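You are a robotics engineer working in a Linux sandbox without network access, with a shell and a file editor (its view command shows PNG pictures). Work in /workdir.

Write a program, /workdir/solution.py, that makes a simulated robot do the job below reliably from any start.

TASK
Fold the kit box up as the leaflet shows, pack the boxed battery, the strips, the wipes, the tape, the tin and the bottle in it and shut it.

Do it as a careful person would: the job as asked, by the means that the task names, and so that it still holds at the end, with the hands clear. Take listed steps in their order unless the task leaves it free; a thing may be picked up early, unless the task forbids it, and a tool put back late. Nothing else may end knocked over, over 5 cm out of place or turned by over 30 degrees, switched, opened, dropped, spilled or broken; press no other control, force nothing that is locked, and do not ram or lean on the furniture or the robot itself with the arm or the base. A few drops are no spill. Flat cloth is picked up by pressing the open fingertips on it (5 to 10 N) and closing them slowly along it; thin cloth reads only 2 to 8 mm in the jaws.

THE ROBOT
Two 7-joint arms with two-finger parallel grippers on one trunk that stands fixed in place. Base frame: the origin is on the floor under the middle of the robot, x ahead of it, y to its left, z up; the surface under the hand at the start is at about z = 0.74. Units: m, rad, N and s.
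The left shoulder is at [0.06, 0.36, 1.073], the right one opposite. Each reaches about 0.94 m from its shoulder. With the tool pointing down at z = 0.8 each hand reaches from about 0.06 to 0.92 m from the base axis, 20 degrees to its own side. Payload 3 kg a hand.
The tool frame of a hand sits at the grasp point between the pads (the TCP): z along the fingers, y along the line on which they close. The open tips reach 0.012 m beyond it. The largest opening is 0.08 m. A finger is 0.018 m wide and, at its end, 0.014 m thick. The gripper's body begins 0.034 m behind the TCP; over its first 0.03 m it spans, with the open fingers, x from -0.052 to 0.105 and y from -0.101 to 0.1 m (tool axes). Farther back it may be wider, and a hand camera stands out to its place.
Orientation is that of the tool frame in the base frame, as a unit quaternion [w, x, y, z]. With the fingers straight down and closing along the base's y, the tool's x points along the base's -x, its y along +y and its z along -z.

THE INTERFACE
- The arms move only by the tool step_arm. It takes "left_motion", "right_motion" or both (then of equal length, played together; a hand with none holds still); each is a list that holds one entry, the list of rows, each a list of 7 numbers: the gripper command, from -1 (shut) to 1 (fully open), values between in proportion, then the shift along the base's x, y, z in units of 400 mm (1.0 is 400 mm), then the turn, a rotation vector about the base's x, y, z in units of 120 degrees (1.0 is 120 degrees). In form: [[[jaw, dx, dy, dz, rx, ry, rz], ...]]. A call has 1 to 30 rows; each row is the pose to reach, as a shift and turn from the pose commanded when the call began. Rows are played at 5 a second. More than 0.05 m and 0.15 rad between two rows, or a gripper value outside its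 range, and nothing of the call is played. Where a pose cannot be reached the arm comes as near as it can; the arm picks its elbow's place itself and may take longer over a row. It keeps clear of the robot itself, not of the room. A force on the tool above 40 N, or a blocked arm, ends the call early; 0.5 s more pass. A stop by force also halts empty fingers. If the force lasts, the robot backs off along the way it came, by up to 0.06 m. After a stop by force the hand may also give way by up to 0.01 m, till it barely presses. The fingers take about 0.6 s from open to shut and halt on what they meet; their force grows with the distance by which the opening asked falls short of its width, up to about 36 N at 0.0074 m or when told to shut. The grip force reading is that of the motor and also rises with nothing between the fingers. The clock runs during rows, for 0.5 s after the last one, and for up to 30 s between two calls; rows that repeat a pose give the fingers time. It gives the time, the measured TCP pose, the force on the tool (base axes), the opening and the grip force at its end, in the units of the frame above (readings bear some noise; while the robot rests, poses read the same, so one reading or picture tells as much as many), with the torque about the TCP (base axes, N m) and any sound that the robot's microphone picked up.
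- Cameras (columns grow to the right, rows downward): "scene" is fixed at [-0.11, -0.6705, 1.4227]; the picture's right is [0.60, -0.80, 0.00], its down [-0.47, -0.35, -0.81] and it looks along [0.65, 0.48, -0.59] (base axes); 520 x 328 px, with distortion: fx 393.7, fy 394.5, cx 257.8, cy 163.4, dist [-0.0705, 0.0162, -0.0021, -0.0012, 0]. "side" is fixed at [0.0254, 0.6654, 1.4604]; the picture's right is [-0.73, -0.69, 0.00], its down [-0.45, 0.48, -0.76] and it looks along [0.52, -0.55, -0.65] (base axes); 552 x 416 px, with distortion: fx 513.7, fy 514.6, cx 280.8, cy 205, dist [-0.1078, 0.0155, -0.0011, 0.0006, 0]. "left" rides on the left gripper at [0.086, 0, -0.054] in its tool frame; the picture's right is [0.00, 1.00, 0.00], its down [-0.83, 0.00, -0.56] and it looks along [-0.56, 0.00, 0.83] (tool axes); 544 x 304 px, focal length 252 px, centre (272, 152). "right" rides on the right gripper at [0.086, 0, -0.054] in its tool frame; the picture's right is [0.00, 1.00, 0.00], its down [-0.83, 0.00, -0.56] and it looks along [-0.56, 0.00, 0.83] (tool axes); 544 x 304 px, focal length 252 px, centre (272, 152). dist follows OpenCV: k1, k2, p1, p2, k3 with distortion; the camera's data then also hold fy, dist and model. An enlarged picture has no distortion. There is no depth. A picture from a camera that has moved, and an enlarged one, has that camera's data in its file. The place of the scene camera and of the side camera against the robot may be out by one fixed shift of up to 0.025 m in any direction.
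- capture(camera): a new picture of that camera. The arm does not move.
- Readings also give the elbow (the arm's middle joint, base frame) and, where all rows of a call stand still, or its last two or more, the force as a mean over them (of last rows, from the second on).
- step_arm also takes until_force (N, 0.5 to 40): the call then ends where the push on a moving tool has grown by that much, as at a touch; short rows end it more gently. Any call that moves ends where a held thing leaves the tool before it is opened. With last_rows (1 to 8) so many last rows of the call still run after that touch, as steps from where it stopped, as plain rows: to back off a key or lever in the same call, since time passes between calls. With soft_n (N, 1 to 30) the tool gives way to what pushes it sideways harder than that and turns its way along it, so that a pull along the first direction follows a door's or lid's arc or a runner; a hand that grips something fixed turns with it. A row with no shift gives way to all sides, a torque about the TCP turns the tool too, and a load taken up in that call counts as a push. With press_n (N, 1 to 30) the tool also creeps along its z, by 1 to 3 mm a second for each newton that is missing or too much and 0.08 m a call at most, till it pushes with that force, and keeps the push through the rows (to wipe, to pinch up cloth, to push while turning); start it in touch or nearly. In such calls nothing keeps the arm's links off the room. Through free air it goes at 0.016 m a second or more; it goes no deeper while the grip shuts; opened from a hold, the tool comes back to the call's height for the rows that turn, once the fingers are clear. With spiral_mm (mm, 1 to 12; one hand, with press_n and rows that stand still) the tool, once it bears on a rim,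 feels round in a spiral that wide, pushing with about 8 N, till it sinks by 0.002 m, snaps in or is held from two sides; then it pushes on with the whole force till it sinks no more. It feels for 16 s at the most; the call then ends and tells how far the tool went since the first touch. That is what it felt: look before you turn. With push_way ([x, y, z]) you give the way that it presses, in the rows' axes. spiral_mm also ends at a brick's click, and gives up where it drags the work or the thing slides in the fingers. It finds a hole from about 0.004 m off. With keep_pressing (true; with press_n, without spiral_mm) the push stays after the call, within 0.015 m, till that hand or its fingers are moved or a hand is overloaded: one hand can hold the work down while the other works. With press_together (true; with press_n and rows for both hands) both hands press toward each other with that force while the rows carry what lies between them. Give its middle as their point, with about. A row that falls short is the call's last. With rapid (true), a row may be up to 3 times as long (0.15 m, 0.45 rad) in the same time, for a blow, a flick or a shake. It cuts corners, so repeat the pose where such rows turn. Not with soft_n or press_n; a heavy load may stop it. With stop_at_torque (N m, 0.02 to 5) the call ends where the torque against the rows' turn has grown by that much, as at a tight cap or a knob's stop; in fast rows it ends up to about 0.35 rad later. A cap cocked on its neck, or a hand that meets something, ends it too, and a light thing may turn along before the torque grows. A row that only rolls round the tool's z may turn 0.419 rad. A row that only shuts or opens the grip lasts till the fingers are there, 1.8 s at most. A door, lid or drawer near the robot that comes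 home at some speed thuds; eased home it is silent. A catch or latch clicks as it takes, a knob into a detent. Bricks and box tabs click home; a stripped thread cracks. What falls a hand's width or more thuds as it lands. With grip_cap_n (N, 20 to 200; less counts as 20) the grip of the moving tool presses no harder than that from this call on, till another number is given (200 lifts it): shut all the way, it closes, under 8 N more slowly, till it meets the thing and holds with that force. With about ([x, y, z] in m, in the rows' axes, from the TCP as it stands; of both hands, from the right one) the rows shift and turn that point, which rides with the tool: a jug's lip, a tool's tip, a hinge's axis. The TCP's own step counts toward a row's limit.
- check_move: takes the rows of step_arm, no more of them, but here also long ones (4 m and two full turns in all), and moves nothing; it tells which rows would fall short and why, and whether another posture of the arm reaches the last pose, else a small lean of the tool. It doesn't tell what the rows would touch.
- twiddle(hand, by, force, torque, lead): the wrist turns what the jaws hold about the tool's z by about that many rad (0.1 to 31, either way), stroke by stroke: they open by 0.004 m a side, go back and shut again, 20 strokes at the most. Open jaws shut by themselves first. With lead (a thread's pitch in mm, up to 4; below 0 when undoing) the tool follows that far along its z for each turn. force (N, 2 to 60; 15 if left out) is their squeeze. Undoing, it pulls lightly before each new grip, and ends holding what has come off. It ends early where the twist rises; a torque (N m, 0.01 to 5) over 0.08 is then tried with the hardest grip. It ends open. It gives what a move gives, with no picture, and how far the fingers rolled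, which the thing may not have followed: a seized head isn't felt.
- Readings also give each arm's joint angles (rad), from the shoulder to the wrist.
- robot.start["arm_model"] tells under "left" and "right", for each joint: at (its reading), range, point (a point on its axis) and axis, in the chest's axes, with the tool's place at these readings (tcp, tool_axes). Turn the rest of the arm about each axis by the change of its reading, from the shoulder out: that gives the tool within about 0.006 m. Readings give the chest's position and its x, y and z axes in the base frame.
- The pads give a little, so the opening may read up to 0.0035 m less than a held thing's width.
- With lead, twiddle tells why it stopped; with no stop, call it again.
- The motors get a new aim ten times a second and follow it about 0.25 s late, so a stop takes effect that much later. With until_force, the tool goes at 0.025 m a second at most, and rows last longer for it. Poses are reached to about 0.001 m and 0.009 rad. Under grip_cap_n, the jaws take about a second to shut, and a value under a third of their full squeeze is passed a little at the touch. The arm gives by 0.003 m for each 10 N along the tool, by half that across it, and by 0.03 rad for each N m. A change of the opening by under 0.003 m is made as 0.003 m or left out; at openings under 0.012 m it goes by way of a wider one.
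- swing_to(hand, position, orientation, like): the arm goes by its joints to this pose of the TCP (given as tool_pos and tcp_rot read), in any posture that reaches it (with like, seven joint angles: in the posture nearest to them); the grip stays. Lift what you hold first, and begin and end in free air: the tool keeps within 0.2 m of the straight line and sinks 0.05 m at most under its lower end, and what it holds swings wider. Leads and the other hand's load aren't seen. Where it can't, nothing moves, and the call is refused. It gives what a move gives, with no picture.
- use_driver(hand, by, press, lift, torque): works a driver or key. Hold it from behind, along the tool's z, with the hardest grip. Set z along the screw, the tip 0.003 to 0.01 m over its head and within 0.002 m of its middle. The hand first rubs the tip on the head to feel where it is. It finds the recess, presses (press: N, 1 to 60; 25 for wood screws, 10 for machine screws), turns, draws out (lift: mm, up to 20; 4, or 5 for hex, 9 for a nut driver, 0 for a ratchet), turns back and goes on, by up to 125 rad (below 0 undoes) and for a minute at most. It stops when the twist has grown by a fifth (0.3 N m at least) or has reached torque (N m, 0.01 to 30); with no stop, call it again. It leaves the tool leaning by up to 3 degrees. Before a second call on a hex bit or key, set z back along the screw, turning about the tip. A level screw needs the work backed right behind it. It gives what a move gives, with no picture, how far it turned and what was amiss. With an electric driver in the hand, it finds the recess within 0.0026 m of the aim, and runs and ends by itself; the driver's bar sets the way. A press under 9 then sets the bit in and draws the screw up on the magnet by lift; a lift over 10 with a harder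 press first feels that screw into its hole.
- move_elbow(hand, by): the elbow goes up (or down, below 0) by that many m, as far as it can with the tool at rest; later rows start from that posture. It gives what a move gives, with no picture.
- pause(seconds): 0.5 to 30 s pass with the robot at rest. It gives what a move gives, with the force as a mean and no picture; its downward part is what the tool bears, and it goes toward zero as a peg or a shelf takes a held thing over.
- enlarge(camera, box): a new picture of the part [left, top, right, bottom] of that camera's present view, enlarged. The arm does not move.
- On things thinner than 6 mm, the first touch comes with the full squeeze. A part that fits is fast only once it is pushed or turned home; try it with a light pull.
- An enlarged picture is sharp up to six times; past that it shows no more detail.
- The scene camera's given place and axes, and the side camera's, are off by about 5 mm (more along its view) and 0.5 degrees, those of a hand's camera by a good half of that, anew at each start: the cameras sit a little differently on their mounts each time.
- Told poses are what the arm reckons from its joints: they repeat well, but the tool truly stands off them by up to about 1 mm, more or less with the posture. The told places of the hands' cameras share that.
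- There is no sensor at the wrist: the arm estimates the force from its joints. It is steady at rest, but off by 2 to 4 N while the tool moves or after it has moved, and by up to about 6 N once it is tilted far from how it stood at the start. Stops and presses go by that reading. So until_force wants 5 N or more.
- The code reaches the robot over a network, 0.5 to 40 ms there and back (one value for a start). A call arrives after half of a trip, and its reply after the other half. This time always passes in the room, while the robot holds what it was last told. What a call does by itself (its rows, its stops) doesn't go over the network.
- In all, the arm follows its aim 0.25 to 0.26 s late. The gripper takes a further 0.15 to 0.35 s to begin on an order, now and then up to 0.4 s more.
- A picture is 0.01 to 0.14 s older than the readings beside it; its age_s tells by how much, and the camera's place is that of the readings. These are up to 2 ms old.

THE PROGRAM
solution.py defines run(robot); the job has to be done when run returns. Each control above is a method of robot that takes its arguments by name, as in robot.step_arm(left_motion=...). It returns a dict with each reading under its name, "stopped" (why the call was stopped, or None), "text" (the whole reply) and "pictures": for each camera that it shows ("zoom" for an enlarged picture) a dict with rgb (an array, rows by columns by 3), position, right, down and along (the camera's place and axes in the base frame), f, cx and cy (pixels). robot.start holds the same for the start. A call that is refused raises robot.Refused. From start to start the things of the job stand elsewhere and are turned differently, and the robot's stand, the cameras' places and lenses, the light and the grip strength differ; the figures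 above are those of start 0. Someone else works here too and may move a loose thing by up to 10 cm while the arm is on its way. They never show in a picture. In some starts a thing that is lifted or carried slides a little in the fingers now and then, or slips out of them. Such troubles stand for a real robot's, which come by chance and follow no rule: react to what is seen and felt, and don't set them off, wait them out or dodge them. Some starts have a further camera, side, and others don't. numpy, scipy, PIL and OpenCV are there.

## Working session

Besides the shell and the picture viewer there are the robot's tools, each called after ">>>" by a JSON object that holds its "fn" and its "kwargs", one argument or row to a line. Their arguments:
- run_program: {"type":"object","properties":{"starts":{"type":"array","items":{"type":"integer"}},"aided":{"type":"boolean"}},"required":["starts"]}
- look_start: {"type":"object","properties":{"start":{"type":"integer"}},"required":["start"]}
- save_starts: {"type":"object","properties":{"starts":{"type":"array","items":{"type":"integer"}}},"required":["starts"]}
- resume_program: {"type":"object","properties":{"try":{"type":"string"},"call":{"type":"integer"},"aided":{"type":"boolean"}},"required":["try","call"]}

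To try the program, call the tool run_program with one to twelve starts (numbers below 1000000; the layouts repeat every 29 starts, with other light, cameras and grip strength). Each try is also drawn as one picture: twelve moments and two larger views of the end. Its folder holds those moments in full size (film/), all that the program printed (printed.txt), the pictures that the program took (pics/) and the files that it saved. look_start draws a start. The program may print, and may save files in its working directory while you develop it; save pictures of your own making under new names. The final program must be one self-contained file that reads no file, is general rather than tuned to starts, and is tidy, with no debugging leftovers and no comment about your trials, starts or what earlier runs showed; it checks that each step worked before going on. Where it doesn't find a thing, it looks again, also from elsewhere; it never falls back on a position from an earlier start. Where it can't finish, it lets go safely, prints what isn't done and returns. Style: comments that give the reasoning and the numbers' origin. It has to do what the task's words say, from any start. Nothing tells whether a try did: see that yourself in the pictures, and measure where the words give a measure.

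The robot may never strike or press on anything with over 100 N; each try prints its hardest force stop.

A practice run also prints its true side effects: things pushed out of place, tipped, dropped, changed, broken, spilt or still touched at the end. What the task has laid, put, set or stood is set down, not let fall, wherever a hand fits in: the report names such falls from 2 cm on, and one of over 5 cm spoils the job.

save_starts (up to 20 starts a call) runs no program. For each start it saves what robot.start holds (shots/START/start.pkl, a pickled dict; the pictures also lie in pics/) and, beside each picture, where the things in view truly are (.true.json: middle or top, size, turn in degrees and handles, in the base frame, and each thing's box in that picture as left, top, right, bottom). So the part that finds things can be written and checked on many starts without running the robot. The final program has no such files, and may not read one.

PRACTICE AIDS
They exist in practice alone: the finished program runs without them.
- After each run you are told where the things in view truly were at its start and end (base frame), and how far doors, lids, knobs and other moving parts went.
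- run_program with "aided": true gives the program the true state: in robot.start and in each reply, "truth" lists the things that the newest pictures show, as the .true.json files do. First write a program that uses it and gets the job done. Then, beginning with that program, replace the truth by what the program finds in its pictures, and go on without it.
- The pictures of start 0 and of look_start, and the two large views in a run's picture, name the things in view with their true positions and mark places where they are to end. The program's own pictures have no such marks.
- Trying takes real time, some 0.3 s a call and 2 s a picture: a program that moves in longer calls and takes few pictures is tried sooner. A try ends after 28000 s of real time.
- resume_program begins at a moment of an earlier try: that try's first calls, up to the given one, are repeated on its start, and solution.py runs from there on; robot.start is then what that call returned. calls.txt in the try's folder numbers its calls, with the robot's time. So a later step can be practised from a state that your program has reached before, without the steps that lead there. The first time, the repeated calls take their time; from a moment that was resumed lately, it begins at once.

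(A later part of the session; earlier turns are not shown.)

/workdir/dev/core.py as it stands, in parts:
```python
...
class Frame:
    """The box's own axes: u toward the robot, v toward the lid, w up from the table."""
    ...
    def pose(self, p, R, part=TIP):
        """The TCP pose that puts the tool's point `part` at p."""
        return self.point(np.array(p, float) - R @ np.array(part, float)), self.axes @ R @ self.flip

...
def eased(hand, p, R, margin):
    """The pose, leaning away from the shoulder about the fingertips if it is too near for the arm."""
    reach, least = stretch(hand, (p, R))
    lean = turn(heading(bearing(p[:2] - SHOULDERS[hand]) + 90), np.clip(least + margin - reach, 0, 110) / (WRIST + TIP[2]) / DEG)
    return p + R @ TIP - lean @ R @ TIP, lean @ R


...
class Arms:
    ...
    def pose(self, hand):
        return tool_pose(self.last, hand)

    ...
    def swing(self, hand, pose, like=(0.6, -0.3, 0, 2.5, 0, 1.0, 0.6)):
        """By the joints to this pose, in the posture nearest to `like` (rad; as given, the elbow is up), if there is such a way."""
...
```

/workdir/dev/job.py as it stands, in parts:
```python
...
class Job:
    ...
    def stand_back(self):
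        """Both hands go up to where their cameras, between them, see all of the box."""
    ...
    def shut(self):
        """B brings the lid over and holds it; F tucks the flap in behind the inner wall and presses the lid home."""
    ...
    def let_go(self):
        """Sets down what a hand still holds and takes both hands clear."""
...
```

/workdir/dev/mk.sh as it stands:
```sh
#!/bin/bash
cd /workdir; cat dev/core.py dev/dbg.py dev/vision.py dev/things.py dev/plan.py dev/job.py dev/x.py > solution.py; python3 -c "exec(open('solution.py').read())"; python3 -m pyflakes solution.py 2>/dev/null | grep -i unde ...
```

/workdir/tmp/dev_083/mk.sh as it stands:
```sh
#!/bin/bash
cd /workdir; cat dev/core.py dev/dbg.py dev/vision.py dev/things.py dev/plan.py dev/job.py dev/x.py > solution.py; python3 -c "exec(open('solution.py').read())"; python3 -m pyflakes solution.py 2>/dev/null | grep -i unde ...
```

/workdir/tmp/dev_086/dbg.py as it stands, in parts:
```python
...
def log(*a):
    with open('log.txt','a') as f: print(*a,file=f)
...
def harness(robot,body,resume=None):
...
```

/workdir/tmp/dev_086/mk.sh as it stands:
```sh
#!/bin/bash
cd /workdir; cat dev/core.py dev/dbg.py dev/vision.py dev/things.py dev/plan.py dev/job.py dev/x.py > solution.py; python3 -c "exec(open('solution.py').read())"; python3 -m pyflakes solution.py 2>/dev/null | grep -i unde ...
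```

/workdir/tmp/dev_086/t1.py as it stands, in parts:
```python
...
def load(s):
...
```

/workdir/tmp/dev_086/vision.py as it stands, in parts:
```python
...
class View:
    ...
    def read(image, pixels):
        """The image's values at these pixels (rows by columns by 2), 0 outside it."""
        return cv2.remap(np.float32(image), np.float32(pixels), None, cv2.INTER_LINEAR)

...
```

```bash
cd /workdir; cat > dev/j2.py <<'E'
import pickle,numpy as np,glob,re,sys
for d in sorted(sum([glob.glob(f'/workdir/runs/{r}_start*') for r in sys.argv[2:]],[])):
    try: log=open(d+'/log.txt').read(); st=pickle.load(open(d+'/states.pkl','rb'))
    except Exception: continue
    ns=[int(x) for x in re.findall(r'#(\d+) slid down',log)]
    for n in ns[:1]:
        job=st[n]['job']; B=job[sys.argv[1]]; box=job['box'][2]
        J=lambda k: np.round(st[k]['arms']['last'][B+'_joint angles'],1).tolist() if k in st else None
        f=lambda k:' '.join(f'{x:4.1f}' for x in J(k)) if J(k) else ''
        g=lambda t:f(([int(x) for x in re.findall(r'#(\d+) '+t,log)]+[0])[0])
        print(d.split('start')[-1].rjust(4),box['origin'][:2].round().astype(int).tolist(),round(box['yaw']),B[0],'|',f(n-5),'|',g('tucked:'),'|',g('pressed'))
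E
python3 dev/j2.py F 080 085 086 | cut -c1-150;  grep -B3 -A1 "out of reach," runs/085_start1116/log.txt runs/086_start1127/log.txt | cut -c1-200
```

```text
 310 [505, 49] 181 l |  1.7 -0.8 -1.5  2.6 -0.1  0.4 -1.4 |  2.6 -0.6 -2.3  2.5 -0.1  0.2 -1.3 |  2.5 -0.7 -2.2  2.5 -0.1  0.1 -1.3
 311 [558, 115] 189 l |  1.6 -0.7 -1.6  2.5  0.1  0.4 -1.5 |  2.4 -0.6 -2.3  2.4 -0.1  0.2 -1.3 |  2.4 -0.7 -2.2  2.4 -0.0  0.1 -1.4
 312 [500, 145] 179 l |  1.3 -0.2 -1.3  2.5  0.8  0.9 -2.1 |  2.5 -0.4 -2.3  2.5  0.5  0.3 -1.9 |  2.4 -0.5 -2.2  2.5  0.6  0.3 -2.0
 313 [469, 27] 186 l |  1.7 -0.9 -1.5  2.8 -0.4  0.3 -1.0 |  2.6 -0.6 -2.3  2.6 -0.4  0.0 -0.9 |  2.6 -0.7 -2.3  2.6 -0.4 -0.1 -1.0
 314 [511, 50] 181 l |  1.7 -0.5 -1.5  2.6  0.5  0.5 -1.8 |  2.7 -0.5 -2.3  2.5  0.2  0.2 -1.5 |  2.6 -0.7 -2.2  2.5  0.3  0.1 -1.7
 315 [476, 0] 189 l |  1.8 -1.4 -1.6  2.6 -1.3  0.6 -0.3 |  2.2 -1.2 -2.0  2.4 -1.6  0.6 -0.0 |  2.2 -1.3 -2.0  2.4 -1.7  0.5  0.0
 316 [492, 34] 184 l |  1.7 -0.5 -1.4  2.6  0.7  0.4 -1.8 |  2.7 -0.5 -2.3  2.5  0.4  0.1 -1.6 |  2.6 -0.7 -2.2  2.5  0.5  0.0 -1.7
 317 [454, 20] 186 l |  1.6 -0.6 -1.2  2.8  0.5  0.2 -1.6 |  2.7 -0.5 -2.2  2.6  0.5 -0.0 -1.5 |  2.6 -0.7 -2.1  2.6  0.5 -0.1 -1.6
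 318 [519, 63] 179 l |  1.2 -0.0 -1.0  2.4  1.1  0.9 -2.2 |  1.3  0.6 -0.9  2.3  1.4  0.8 -2.3 |  1.2  0.6 -0.8  2.3  1.6  0.9 -2.4
 354 [426, 120] 174 l | -0.2 -0.2  0.3  2.7  1.0  1.1 -2.3 | -0.0  0.2  0.3  2.6  1.1  0.4 -2.4 | -0.0  0.3  0.4  2.6  1.2  0.5 -2.5
 356 [505, 39] 180 l |  1.7 -0.4 -1.4  2.5  0.7  0.6 -1.9 |  2.7 -0.5 -2.3  2.5  0.2  0.2 -1.5 |  2.6 -0.7 -2.2  2.5  0.3  0.1 -1.6
 364 [515, 61] 181 l |  1.7 -0.3 -1.5  2.5  0.8  0.6 -2.0 |  2.7 -0.5 -2.3  2.5  0.3  0.2 -1.6 |  2.6 -0.7 -2.2  2.4  0.4  0.1 -1.8
1113 [478, 121] 179 l |  0.1 -0.1 -0.1  2.6  1.0  1.0 -2.3 |  0.3  0.3  0.0  2.5  1.1  0.5 -2.3 |  0.2  0.3  0.1  2.5  1.3  0.6 -2.5
1114 [461, 117] 176 l |  1.3 -0.4 -1.2  2.6  0.6  0.7 -2.0 |  2.4 -0.4 -2.2  2.6  0.4  0.2 -1.9 |  2.4 -0.6 -2.1  2.6  0.5  0.2 -2.0
1115 [540, 99] 183 l |  0.5  0.0 -0.4  2.4  1.1  0.9 -2.2 |  0.6  0.4 -0.3  2.3  1.2  0.5 -2.2 |  0.5  0.4 -0.2  2.3  1.3  0.6 -2.4
1116 [523, -3] 187 l |  0.5 -0.0 -0.1  2.5  1.3  0.7 -2.1 |  2.4 -0.5 -2.2  2.6  0.0  0.1 -1.5 |  2.3 -0.7 -2.1  2.6  0.0  0.1 -1.5
1117 [472, -12] 186 l |  1.8 -0.6 -1.3  2.7  0.5  0.2 -1.6 |  2.9 -0.5 -2.3  2.5  0.4  0.0 -1.4 |  2.7 -0.7 -2.2  2.5  0.3 -0.1 -1.5
1118 [509, 49] 180 l |  0.4 -0.0 -0.2  2.5  1.1  0.9 -2.2 |  0.6  0.4 -0.1  2.4  1.2  0.5 -2.2 |  0.5  0.4 -0.1  2.3  1.4  0.6 -2.4
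1120 [463, 45] 179 l |  1.6 -0.7 -1.4  2.7  0.3  0.4 -1.6 |  2.6 -0.5 -2.2  2.6  0.2  0.1 -1.5 |  0.2 -0.2  0.1  2.2  0.0  1.1  0.3
1121 [519, 47] 181 l |  0.6 -0.0 -0.3  2.5  1.1  0.9 -2.2 |  0.1  0.0  0.1  2.3 -0.0  0.9  0.2 |  0.1  0.0  0.1  2.3 -0.0  0.9  0.2
1122 [508, 54] 180 l |  1.6 -0.2 -1.3  2.5  1.0  0.8 -2.1 |  2.7 -0.5 -2.3  2.5  0.3  0.2 -1.6 |  2.6 -0.7 -2.2  2.5  0.3  0.1 -1.7
1124 [502, 144] 180 l |  0.3 -0.1 -0.3  2.5  1.0  1.0 -2.3 |  0.5  0.3 -0.2  2.5  1.1  0.5 -2.3 |  0.4  0.3 -0.2  2.4  1.3  0.6 -2.5
1125 [472, 22] 189 l |  1.6 -0.6 -1.3  2.8  0.4  0.2 -1.5 |  2.7 -0.5 -2.3  2.6  0.4 -0.0 -1.4 |  2.6 -0.7 -2.1  2.6  0.4 -0.1 -1.6
1126 [508, 48] 182 l |  1.7 -0.4 -1.4  2.5  0.7  0.6 -1.9 |  2.7 -0.5 -2.3  2.5  0.3  0.2 -1.6 |  2.6 -0.7 -2.2  2.5  0.4  0.1 -1.7
1127 [469, 20] 191 l |  1.7 -0.7 -1.4  2.8 -0.1  0.1 -1.1 |  2.7 -0.5 -2.3  2.6  0.0 -0.1 -1.1 |  2.6 -0.7 -2.2  2.6 -0.0 -0.2 -1.2
1128 [495, 108] 184 l |  1.5 -0.8 -1.4  2.7  0.1  0.5 -1.5 |  2.4 -0.5 -2.2  2.6 -0.0  0.1 -1.4 |  2.3 -0.7 -2.1  2.6  0.0  0.1 -1.5
1129 [520, 23] 177 l |  0.8  0.1 -0.6  2.4  1.1  0.9 -2.2 |  1.0  0.5 -0.6  2.3  1.3  0.7 -2.2 |  1.0  0.5 -0.5  2.2  1.4  0.7 -2.3
1130 [518, 59] 182 l |  1.1 -0.0 -0.9  2.5  1.1  0.8 -2.2 |  1.2  0.5 -0.7  2.3  1.4  0.7 -2.3 |  1.1  0.5 -0.7  2.3  1.5  0.8 -2.4
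1131 [437, 92] 183 l |  1.3 -0.8 -1.3  2.8  0.1  0.4 -1.5 |  2.3 -0.5 -2.1  2.8  0.2  0.0 -1.5 |  2.3 -0.7 -2.1  2.7  0.1 -0.0 -1.5
1132 [510, 23] 189 l |  1.7 -0.5 -1.3  2.6  0.8  0.3 -1.8 |  2.8 -0.5 -2.3  2.5  0.3  0.0 -1.4 |  2.6 -0.7 -2.2  2.5  0.3 -0.1 -1.4
1134 [562, 94] 174 l |  0.8  0.2 -0.8  2.2  1.1  1.2 -2.3 |  1.0  0.6 -0.7  2.2  1.2  0.8 -2.3 |  0.9  0.6 -0.7  2.2  1.3  0.9 -2.4
1135 [618, -23] 0 r | -0.6  0.4  0.9  2.1  0.7  0.7 -1.9 | -0.1  0.6  0.5  2.1  0.4  0.4 -1.6 | -0.2  0.7  0.6  2.0  0.5  0.4 -1.8
1137 [424, 108] 174 l |  0.4 -0.2 -0.4  2.7  0.9  0.9 -2.2 |  0.1 -0.1  0.1  2.4  0.0  0.8  0.1 |  0.1 -0.1  0.1  2.4  0.0  0.8  0.1
runs/085_start1116/log.txt-#722 upright: t=1367 r(-12.8,99.7,36.2) F(-2,2,0) op0.0 l(0.0,-98.1,38.6) F(-2,-4,-2) op0.0 back=86 lid=4
runs/085_start1116/log.txt-#723 turned: t=1373 r(8.8,102.6,37.1) F(-0,1,0) op0.0 l(0.1,-97.7,38.6) F(-0,-5,-3) op0.0 off(-6,-1,1d,tilt0) back=91 RBe=93 lid=33
runs/085_start1116/log.txt-#724 palm: t=1376 r(8.5,104.8,38.2) F(-2,1,1) op0.0 l(0.1,-97.7,38.6) F(-0,-5,-2) op0.0 off(-6,-1,1d,tilt0) 
runs/085_start1116/log.txt:   #727 left hand out of reach, approached as far as the arm can: row 8 (row 8: the arm would meet the other arm; short by 0.003 m and 0.0 rad)
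runs/085_start1116/log.txt-!!!! UPSET Upset('out of reach') ['shut', 'move', 'play2', 'play']
--
runs/086_start1127/log.txt-#611 follow: t=1083 r(8.6,106.1,41.5) F(-3,2,7) op0.0 l(0.2,-84.4,57.3) F(-0,-4,-3) op0.0 off(-2,-2,1d,tilt0) 
runs/086_start1127/log.txt-#613 off flap: t=1087 l(0.3,-53.9,102.8) F(1,-0,-0) op0.0 r(8.7,105.8,40.1) F(-2,-0,4) op0.0 off(-2,-2,1d,tilt0) flap=96 lid=80
runs/086_start1127/log.txt-#614 pressed: t=1091 l(0.3,-58.4,57.3) F(0,-1,1) op0.0 r(9.0,106.3,39.3) F(-1,0,1) op0.0 off(-2,-2,1d,tilt0) flap=91 lid=90
runs/086_start1127/log.txt:   #619 left hand out of reach, approached as far as the arm can: row 10 (row 10: the arm would meet the other arm; short by 0.017 m and 0.157 rad)
runs/086_start1127/log.txt-!!!! UPSET Upset('out of reach') ['shut', 'stand_back', 'go', 'play2', 'play']
```

```bash
cd /workdir; python3 - <<'E'
import json,glob,pickle
for s in range(29):
    T={}
    for f in glob.glob(f'shots/{s}/**/*.true.json',recursive=True):
        t=json.load(open(f)); t=t['things'] if isinstance(t,dict) else t
        for x in t: T[x['name']]=x
    L=T.get('box leaflet'); b=T.get('kit box')
    if L and L['centre'][0]>0.88: print(s,L['centre'],b and b['centre'],pickle.load(open(f'shots/{s}/start.pkl','rb'))['left_tool_pos'])
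E
```

```text
(no output)
```

```bash
cd /workdir; ls shots/4 shots/4/pics; python3 - <<'E'
import json,glob,pickle
for s in range(29):
    T={}
    for f in glob.glob(f'shots/{s}/**/*.true.json',recursive=True):
        t=json.load(open(f)); t=t['things'] if isinstance(t,dict) else t
        for x in t: T[x['name']]=x
    L=T.get('box leaflet'); b=T.get('kit box')
    print(s,L and L['centre'],b and b['centre'],pickle.load(open(f'shots/{s}/start.pkl','rb'))['left_tool_pos'])
E
```

```text
shots/4:
pics
start.pkl

shots/4/pics:
000_left.json
000_left.png
000_left.true.json
000_right.json
000_right.png
000_right.true.json
000_scene.json
000_scene.png
000_scene.true.json
000_side.json
000_side.png
000_side.true.json
0 None [0.446, -0.032, 0.741] [0.6518, 0.2152, 1.0344]
1 None [0.546, 0.026, 0.741] [0.5904, 0.2473, 1.0135]
2 None [0.479, -0.077, 0.741] [0.4976, 0.1264, 1.0441]
3 None [0.602, 0.13, 0.741] [0.5884, 0.3539, 0.9932]
4 None [0.655, 0.051, 0.741] [0.6412, 0.2484, 0.9967]
5 None [0.491, -0.049, 0.741] [0.4083, 0.0403, 1.0708]
6 [0.721, -0.103, 0.873] [0.384, 0.058, 0.741] [0.5547, 0.2742, 0.9784]
7 None [0.634, -0.064, 0.741] [0.6181, 0.1712, 1.0365]
8 None [0.549, 0.063, 0.741] [0.5668, 0.2035, 1.0321]
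9 None [0.557, -0.045, 0.741] [0.528, 0.1216, 1.0307]
10 None [0.471, -0.076, 0.741] [0.4827, 0.0444, 1.0239]
11 None [0.483, 0.124, 0.741] [0.5497, 0.3188, 1.0728]
12 [0.785, 0.035, 0.873] [0.507, 0.083, 0.742] [0.6136, 0.2405, 1.0122]
13 None [0.539, 0.025, 0.741] [0.571, 0.251, 0.9834]
14 None [0.49, -0.039, 0.741] [0.5633, 0.1898, 1.0152]
15 [0.788, 0.008, 0.873] [0.5, -0.026, 0.741] [0.5805, 0.1109, 1.053]
16 None [0.593, 0.012, 0.741] [0.6257, 0.2608, 1.0754]
17 None [0.572, -0.021, 0.741] [0.4981, 0.1275, 0.9993]
18 None [0.449, 0.016, 0.741] [0.6387, 0.2157, 0.981]
19 None [0.551, 0.086, 0.741] [0.6083, 0.2695, 1.0569]
20 None [0.523, 0.017, 0.741] [0.5363, 0.1683, 0.9932]
21 None [0.62, -0.005, 0.741] [0.598, 0.2791, 1.0338]
22 [0.88, -0.09, 0.873] [0.55, 0.13, 0.741] [0.5851, 0.3624, 1.0536]
23 None [0.485, 0.023, 0.741] [0.5879, 0.2161, 0.9982]
24 None [0.54, -0.055, 0.741] [0.5692, 0.165, 1.0216]
25 None [0.512, 0.006, 0.741] [0.5325, 0.1431, 1.0584]
26 None [0.502, -0.076, 0.741] [0.6397, 0.2028, 1.007]
27 None [0.453, 0.014, 0.741] [0.513, 0.1945, 1.0057]
28 None [0.551, -0.063, 0.741] [0.5235, 0.1448, 1.0345]
```

```bash
cd /workdir; cat > dev/x.py <<'E'
def margin(j):
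    a=j.arms; pl,pr=a.aim['left'][0],a.aim['right'][0]; out=[]
    for e in (-j.box.axes[:,1]*np.sign(j.box.axes[1,1]),):
        rows=[[float(np.clip(a.jaw['left']/40-1,-1,1)),*[float(x) for x in e*4*k/400],0,0,0] for k in range(1,21)]
        t=j.robot.check_move(left_motion=[rows])['text']
        m=re.search(r'row (\d+)[^;]*other arm',t)
        out.append(4*int(m.group(1)) if m else 99)
    return out[0]
def body(j):
    global show
    mode='good' if j.robot.start['left_tool_pos'][0]>0.63 else 'wound'
    j.F,j.B='left','right'; j.check=lambda *a:None; j.is_shut=lambda:True; j.arms.pause=lambda s:None
    hov=j.hover
    def hover(goals,height=None):
        p,R,_=goals[j.F]
        j.arms.swing(j.F,eased(j.F,*j.box.pose([*p,260],R),20),(0,0,0,2.5,0.9,1.0,-2.2) if mode=='good' else (1.5,-0.7,-1.4,2.6,0.2,0.6,-1.7))
        hov(goals,height)
    j.hover=hover
    def show(job,tag,*hands):
        if tag in('palm','tucked','off flap','pressed'):
            J=lambda h:np.round(j.arms.last[h+'_joint angles'],1).tolist()
            log('   ',tag,margin(j),*([J(j.F),J(j.B)] if tag=='tucked' else []))
    for place in ((425,115,174),(470,20,191),(523,-3,187),(465,-20,186),(510,50,181),(560,110,189),(530,-37,178),(480,120,179),(400,40,180)):
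        j.box=Frame(*place); j.folds={'near side':89,'far side':89,'front':89,'top':88,'inner':92,'flap':77,'near wing':95,'far wing':95,'back':30,'lid':3}
        log(mode,place)
        try:
            j.stand_back(); j.shut()
        except Upset as e:
            log('  UPSET',e,[f.lineno for f in traceback.extract_tb(e.__traceback__)[1:2]]); j.let_go()
            with contextlib.suppress(Upset): j.stand_back()
def run(robot): harness(robot,body)
E
bash dev/mk.sh
```

```text
11:30:42
```

>>> {"fn": "run_program", "kwargs": {
  "starts": [4,7],
  "aided": true
}}

```text
start 4: the program crashed; ended at 627 s after 278 calls; force stops 0; side effects: none; picture: runs/088_start4/film.png
truly, at the start (base frame, m): kit box middle [0.655, 0.051, 0.741], turned 32.0 degrees; boxed battery middle [0.612, 0.437, 0.748], turned -43.0 degrees; kit box inside top [0.654, 0.052, 0.743], turned 32.0 degrees; strips middle [0.799, -0.278, 0.748], turned -91.0 degrees; wipes middle [0.73, 0.357, 0.749], turned -114.0 degrees; tape middle [0.611, -0.301, 0.75], turned 176.0 degrees; tin middle [0.819, 0.348, 0.749], turned -170.0 degrees; bottle middle [0.569, -0.4, 0.749], turned 76.0 degrees; kit box right lid wing middle [0.64, 0.308, 0.741], turned to 0.0 degrees (shut 90.0, open 0.0); kit box right back ear middle [0.708, 0.217, 0.741], turned to 0.0 degrees (shut 90.0, open 0.0); kit box left front ear middle [0.603, -0.116, 0.741], turned to -0.0 degrees (shut 90.0, open 0.0); kit box lid middle [0.538, 0.241, 0.741], turned to -0.0 degrees (shut 90.0, open 0.0); kit box back wall middle [0.595, 0.148, 0.741], turned to -0.0 degrees (shut 90.0, open 0.0); kit box lid flap middle [0.484, 0.33, 0.741], turned to 0.0 degrees (shut 90.0, open 0.0); kit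 box right side middle [0.767, 0.12, 0.741], turned to 0.0 degrees (shut 90.0, open 0.0); kit box left side middle [0.543, -0.018, 0.741], turned to 0.0 degrees (shut 90.0, open 0.0)
truly, at the end (base frame, m): kit box middle [0.655, 0.051, 0.741], turned 32.0 degrees; boxed battery middle [0.612, 0.437, 0.748], turned -43.0 degrees; kit box inside top [0.654, 0.052, 0.743], turned 32.0 degrees; strips middle [0.799, -0.278, 0.748], turned -91.0 degrees; wipes middle [0.73, 0.357, 0.749], turned -114.0 degrees; tape middle [0.611, -0.301, 0.75], turned 176.0 degrees; tin middle [0.819, 0.348, 0.749], turned -170.0 degrees; bottle middle [0.569, -0.4, 0.749], turned 76.0 degrees; kit box left lid wing middle [0.433, 0.181, 0.741], turned to 0.0 degrees (shut 90.0, open 0.0); kit box left back ear middle [0.483, 0.079, 0.741], turned to 0.0 degrees (shut 90.0, open 0.0); kit box lid middle [0.538, 0.241, 0.741], turned to -0.0 degrees (shut 90.0, open 0.0); kit box lid flap middle [0.484, 0.33, 0.741], turned to 0.0 degrees (shut 90.0, open 0.0); kit box back wall middle [0.595, 0.148, 0.741], turned to -0.0 degrees (shut 90.0, open 0.0); kit box left side middle [0.543, -0.018, 0.741], turned to 0.0 degrees (shut 90.0, open 0.0); kit box left front ear middle [0.603, -0.116, 0.741], turned to -0.0 degrees (shut 90.0, open 0.0)
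truly, parts that move: kit box right lid wing turns from 90 (shut) to 0 (open) degrees: 0 at the start, 0 to 0 on the way, 0 at the end; kit box right back ear turns from 90 (shut) to 0 (open) degrees: 0 at the start, 0 to 0 on the way, 0 at the end; kit box left front ear turns from 90 (shut) to 0 (open) degrees: -0 at the start, -0 to -0 on the way, -0 at the end; kit box lid turns from 90 (shut) to 0 (open) degrees: -0 at the start, -0 to -0 on the way, -0 at the end; kit box back wall turns from 90 (shut) to 0 (open) degrees: -0 at the start, -0 to -0 on the way, -0 at the end; kit box lid flap turns from 90 (shut) to 0 (open) degrees: 0 at the start, 0 to 0 on the way, 0 at the end; kit box right side turns from 90 (shut) to 0 (open) degrees: 0 at the start, 0 to 0 on the way, 0 at the end; kit box left side turns from 90 (shut) to 0 (open) degrees: 0 at the start, 0 to 0 on the way, 0 at the end
Traceback (most recent call last):
  File "solution.py", line 2270, in run
    def run(robot): harness(robot,body)
                    ~~~~~~~^^^^^^^^^^^^
  File "solution.py", line 402, in harness
    finally: spy.dump()
             ~~~~~~~~^^
  File "solution.py", line 326, in dump
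    s.mark(); pickle.dump(s.states,open('states.pkl','wb')); pickle.dump(s.pics,open('views.pkl','wb'))
              ~~~~~~~~~~~^^^^^^^^^^^^^^^^^^^^^^^^^^^^^^^^^^
AttributeError: Can't get local object 'body.<locals>.<lambda>'

start 7: the program crashed; ended at 570 s after 249 calls; force stops 2, the hardest at 40 N; side effects: none; picture: runs/088_start7/film.png
truly, at the start (base frame, m): kit box middle [0.634, -0.064, 0.741], turned 12.0 degrees; boxed battery middle [0.499, 0.341, 0.748], turned -179.0 degrees; kit box inside top [0.633, -0.062, 0.743], turned 12.0 degrees; strips middle [0.649, -0.42, 0.748], turned -175.0 degrees; wipes middle [0.85, 0.395, 0.749], turned -130.0 degrees; tape middle [0.473, -0.42, 0.75], turned 83.0 degrees; tin middle [0.625, 0.399, 0.749], turned 147.0 degrees; bottle middle [0.508, -0.31, 0.749], turned 119.0 degrees; kit box lid middle [0.588, 0.155, 0.741], turned to 0.0 degrees (shut 90.0, open 0.0); kit box right lid wing middle [0.706, 0.183, 0.741], turned to 0.0 degrees (shut 90.0, open 0.0); kit box lid flap middle [0.567, 0.257, 0.741], turned to 0.0 degrees (shut 90.0, open 0.0); kit box back wall middle [0.61, 0.048, 0.741], turned to -0.0 degrees (shut 90.0, open 0.0); kit box left lid wing middle [0.469, 0.133, 0.741], turned to 0.0 degrees (shut 90.0, open 0.0); kit box right back ear middle [0.739, 0.074, 0.741], turned to 0.0 degrees (shut 90.0, open 0.0); kit box wall top middle [0.663, -0.204, 0.741], turned to -0.0 degrees (shut 90.0, open 0.0); kit box inner wall middle [0.669, -0.231, 0.741], turned to -0.0 degrees (shut 90.0, open 0.0)
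truly, at the end (base frame, m): kit box middle [0.634, -0.064, 0.741], turned 12.0 degrees; boxed battery middle [0.499, 0.341, 0.748], turned -179.0 degrees; kit box inside top [0.633, -0.062, 0.743], turned 12.0 degrees; strips middle [0.649, -0.42, 0.748], turned -175.0 degrees; wipes middle [0.85, 0.395, 0.749], turned -130.0 degrees; tape middle [0.473, -0.42, 0.75], turned 83.0 degrees; tin middle [0.625, 0.399, 0.749], turned 147.0 degrees; bottle middle [0.508, -0.31, 0.749], turned 119.0 degrees; kit box left lid wing middle [0.469, 0.133, 0.741], turned to 0.0 degrees (shut 90.0, open 0.0); kit box left back ear middle [0.482, 0.02, 0.741], turned to 0.0 degrees (shut 90.0, open 0.0); kit box left side middle [0.505, -0.091, 0.741], turned to 0.0 degrees (shut 90.0, open 0.0); kit box left front ear middle [0.528, -0.203, 0.741], turned to -0.0 degrees (shut 90.0, open 0.0); kit box lid flap middle [0.567, 0.257, 0.741], turned to 0.0 degrees (shut 90.0, open 0.0); kit box lid middle [0.588, 0.155, 0.741], turned to 0.0 degrees (shut 90.0, open 0.0); kit box back wall middle [0.61, 0.048, 0.741], turned to -0.0 degrees (shut 90.0, open 0.0); kit box front wall middle [0.657, -0.176, 0.741], turned to -0.0 degrees (shut 90.0, open 0.0)
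truly, parts that move: kit box lid turns from 90 (shut) to 0 (open) degrees: 0 at the start, 0 to 0 on the way, 0 at the end; kit box right lid wing turns from 90 (shut) to 0 (open) degrees: 0 at the start, 0 to 0 on the way, 0 at the end; kit box lid flap turns from 90 (shut) to 0 (open) degrees: 0 at the start, 0 to 0 on the way, 0 at the end; kit box back wall turns from 90 (shut) to 0 (open) degrees: -0 at the start, -0 to -0 on the way, -0 at the end; kit box left lid wing turns from 90 (shut) to 0 (open) degrees: 0 at the start, 0 to 0 on the way, 0 at the end; kit box right back ear turns from 90 (shut) to 0 (open) degrees: 0 at the start, 0 to 0 on the way, 0 at the end; kit box wall top turns from 90 (shut) to 0 (open) degrees: -0 at the start, -0 to -0 on the way, -0 at the end; kit box inner wall turns from 90 (shut) to 0 (open) degrees: -0 at the start, -0 to -0 on the way, -0 at the end
Traceback (most recent call last):
  File "solution.py", line 2270, in run
    def run(robot): harness(robot,body)
                    ~~~~~~~^^^^^^^^^^^^
  File "solution.py", line 402, in harness
    finally: spy.dump()
             ~~~~~~~~^^
  File "solution.py", line 326, in dump
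    s.mark(); pickle.dump(s.states,open('states.pkl','wb')); pickle.dump(s.pics,open('views.pkl','wb'))
              ~~~~~~~~~~~^^^^^^^^^^^^^^^^^^^^^^^^^^^^^^^^^^
AttributeError: Can't get local object 'body.<locals>.<lambda>'
```

```bash
cd /workdir; for s in 4 7; do grep -v swung runs/088_start$s/log.txt | cut -c1-170 | awk '/^(good|wound)/{printf "\n%s",$0;next}{printf " |%s",$0}' | sed 's/  */ /g; s/, /,/g'; echo; done
```

```text
good (425,115,174) | palm 99 | tucked 99 [0.3,0.2,0.1,2.6,1.1,0.4,-2.4] [1.2,0.5,-0.4,2.3,0.3,0.5,0.7] | off flap 76 | pressed 99
good (470,20,191) | palm 99 | tucked 99 [0.5,0.3,0.2,2.5,1.5,0.3,-2.2] [1.2,0.5,-0.5,2.3,0.4,0.4,0.1] | off flap 72 | pressed 48
good (523,-3,187) | palm 99 | tucked 99 [0.5,0.4,0.1,2.3,1.2,0.3,-2.0] [0.9,0.5,-0.4,2.2,0.3,0.5,0.2] | off flap 80 | pressed 99
good (465,-20,186) | palm 99 | tucked 99 [0.5,0.4,0.2,2.4,1.3,0.3,-2.1] [1.0,0.4,-0.4,2.4,0.3,0.4,0.2] | off flap 76 | pressed 80
good (510,50,181) | palm 99 | tucked 99 [0.3,0.4,0.1,2.4,1.1,0.4,-2.1] [1.1,0.5,-0.4,2.2,0.4,0.5,0.4] | off flap 80 | pressed 99
good (560,110,189) | palm 99 | tucked 99 [0.3,0.4,-0.0,2.3,1.1,0.4,-2.1] [1.0,0.7,-0.4,1.9,0.3,0.6,0.3] | off flap 76 | pressed 99
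good (530,-37,178) | palm 99 | tucked 99 [0.6,0.5,-0.1,2.2,1.1,0.5,-2.0] [1.0,0.5,-0.5,2.3,0.4,0.4,0.2] | off flap 80 | pressed 99
good (480,120,179) | palm 99 | tucked 99 [0.2,0.3,0.1,2.5,1.1,0.4,-2.3] [1.2,0.6,-0.5,2.1,0.4,0.6,0.5] | off flap 80 | pressed 99
good (400,40,180) | palm 99 | tucked 99 [0.5,0.2,0.1,2.6,1.4,0.3,-2.4] [1.2,0.4,-0.4,2.5,0.2,0.3,0.6] | off flap 76 | pressed 80

wound (425,115,174) | #7 STOP stopped in row 11 (left hand): the force on the tool passed its limit at 40 N (the readings are from after the stop); the commanded pose is now the measured on | UPSET stopped in row 11 (left hand): the force on the tool passed its limit at 40 N (the readings are from after the stop); the commanded pose is now the measured one [
wound (470,20,191) | palm 99 | tucked 99 [2.7,-0.5,-2.2,2.6,0.5,-0.1,-1.5] [1.1,0.5,-0.5,2.3,0.4,0.4,0.2] | off flap 80 | pressed 99
wound (523,-3,187) | palm 99 | tucked 99 [2.8,-0.6,-2.4,2.4,0.2,0.1,-1.3] [0.9,0.5,-0.4,2.2,0.3,0.5,0.2] | off flap 80 | pressed 99
wound (465,-20,186) | palm 99 | tucked 99 [2.9,-0.5,-2.3,2.6,0.3,-0.0,-1.3] [1.0,0.4,-0.4,2.4,0.3,0.4,0.2] | off flap 80 | pressed 99
wound (510,50,181) | palm 99 | tucked 99 [2.6,-0.5,-2.3,2.5,0.2,0.2,-1.5] [1.1,0.6,-0.4,2.2,0.4,0.5,0.4] | off flap 80 | pressed 99
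wound (560,110,189) | palm 99 | tucked 99 [2.5,-0.6,-2.3,2.4,0.2,0.2,-1.5] [1.0,0.7,-0.4,1.9,0.3,0.6,0.3] | off flap 80 | pressed 99
wound (530,-37,178) | palm 99 | tucked 99 [2.8,-0.7,-2.4,2.3,-0.2,0.2,-1.1] [1.0,0.5,-0.5,2.3,0.4,0.4,0.3] | off flap 80 | pressed 99
wound (480,120,179) | #212 STOP stopped in row 11 (left hand): the force on the tool passed its limit at 40 N (the readings are from after the stop); the commanded pose is now the measured | UPSET stopped in row 11 (left hand): the force on the tool passed its limit at 40 N (the readings are from after the stop); the commanded pose is now the measured one [
wound (400,40,180) | palm 99 | tucked 99 [2.5,-0.5,-2.1,2.8,0.4,-0.0,-1.6] [1.2,0.4,-0.4,2.5,0.2,0.3,0.6] | off flap 80 | pressed 99
```

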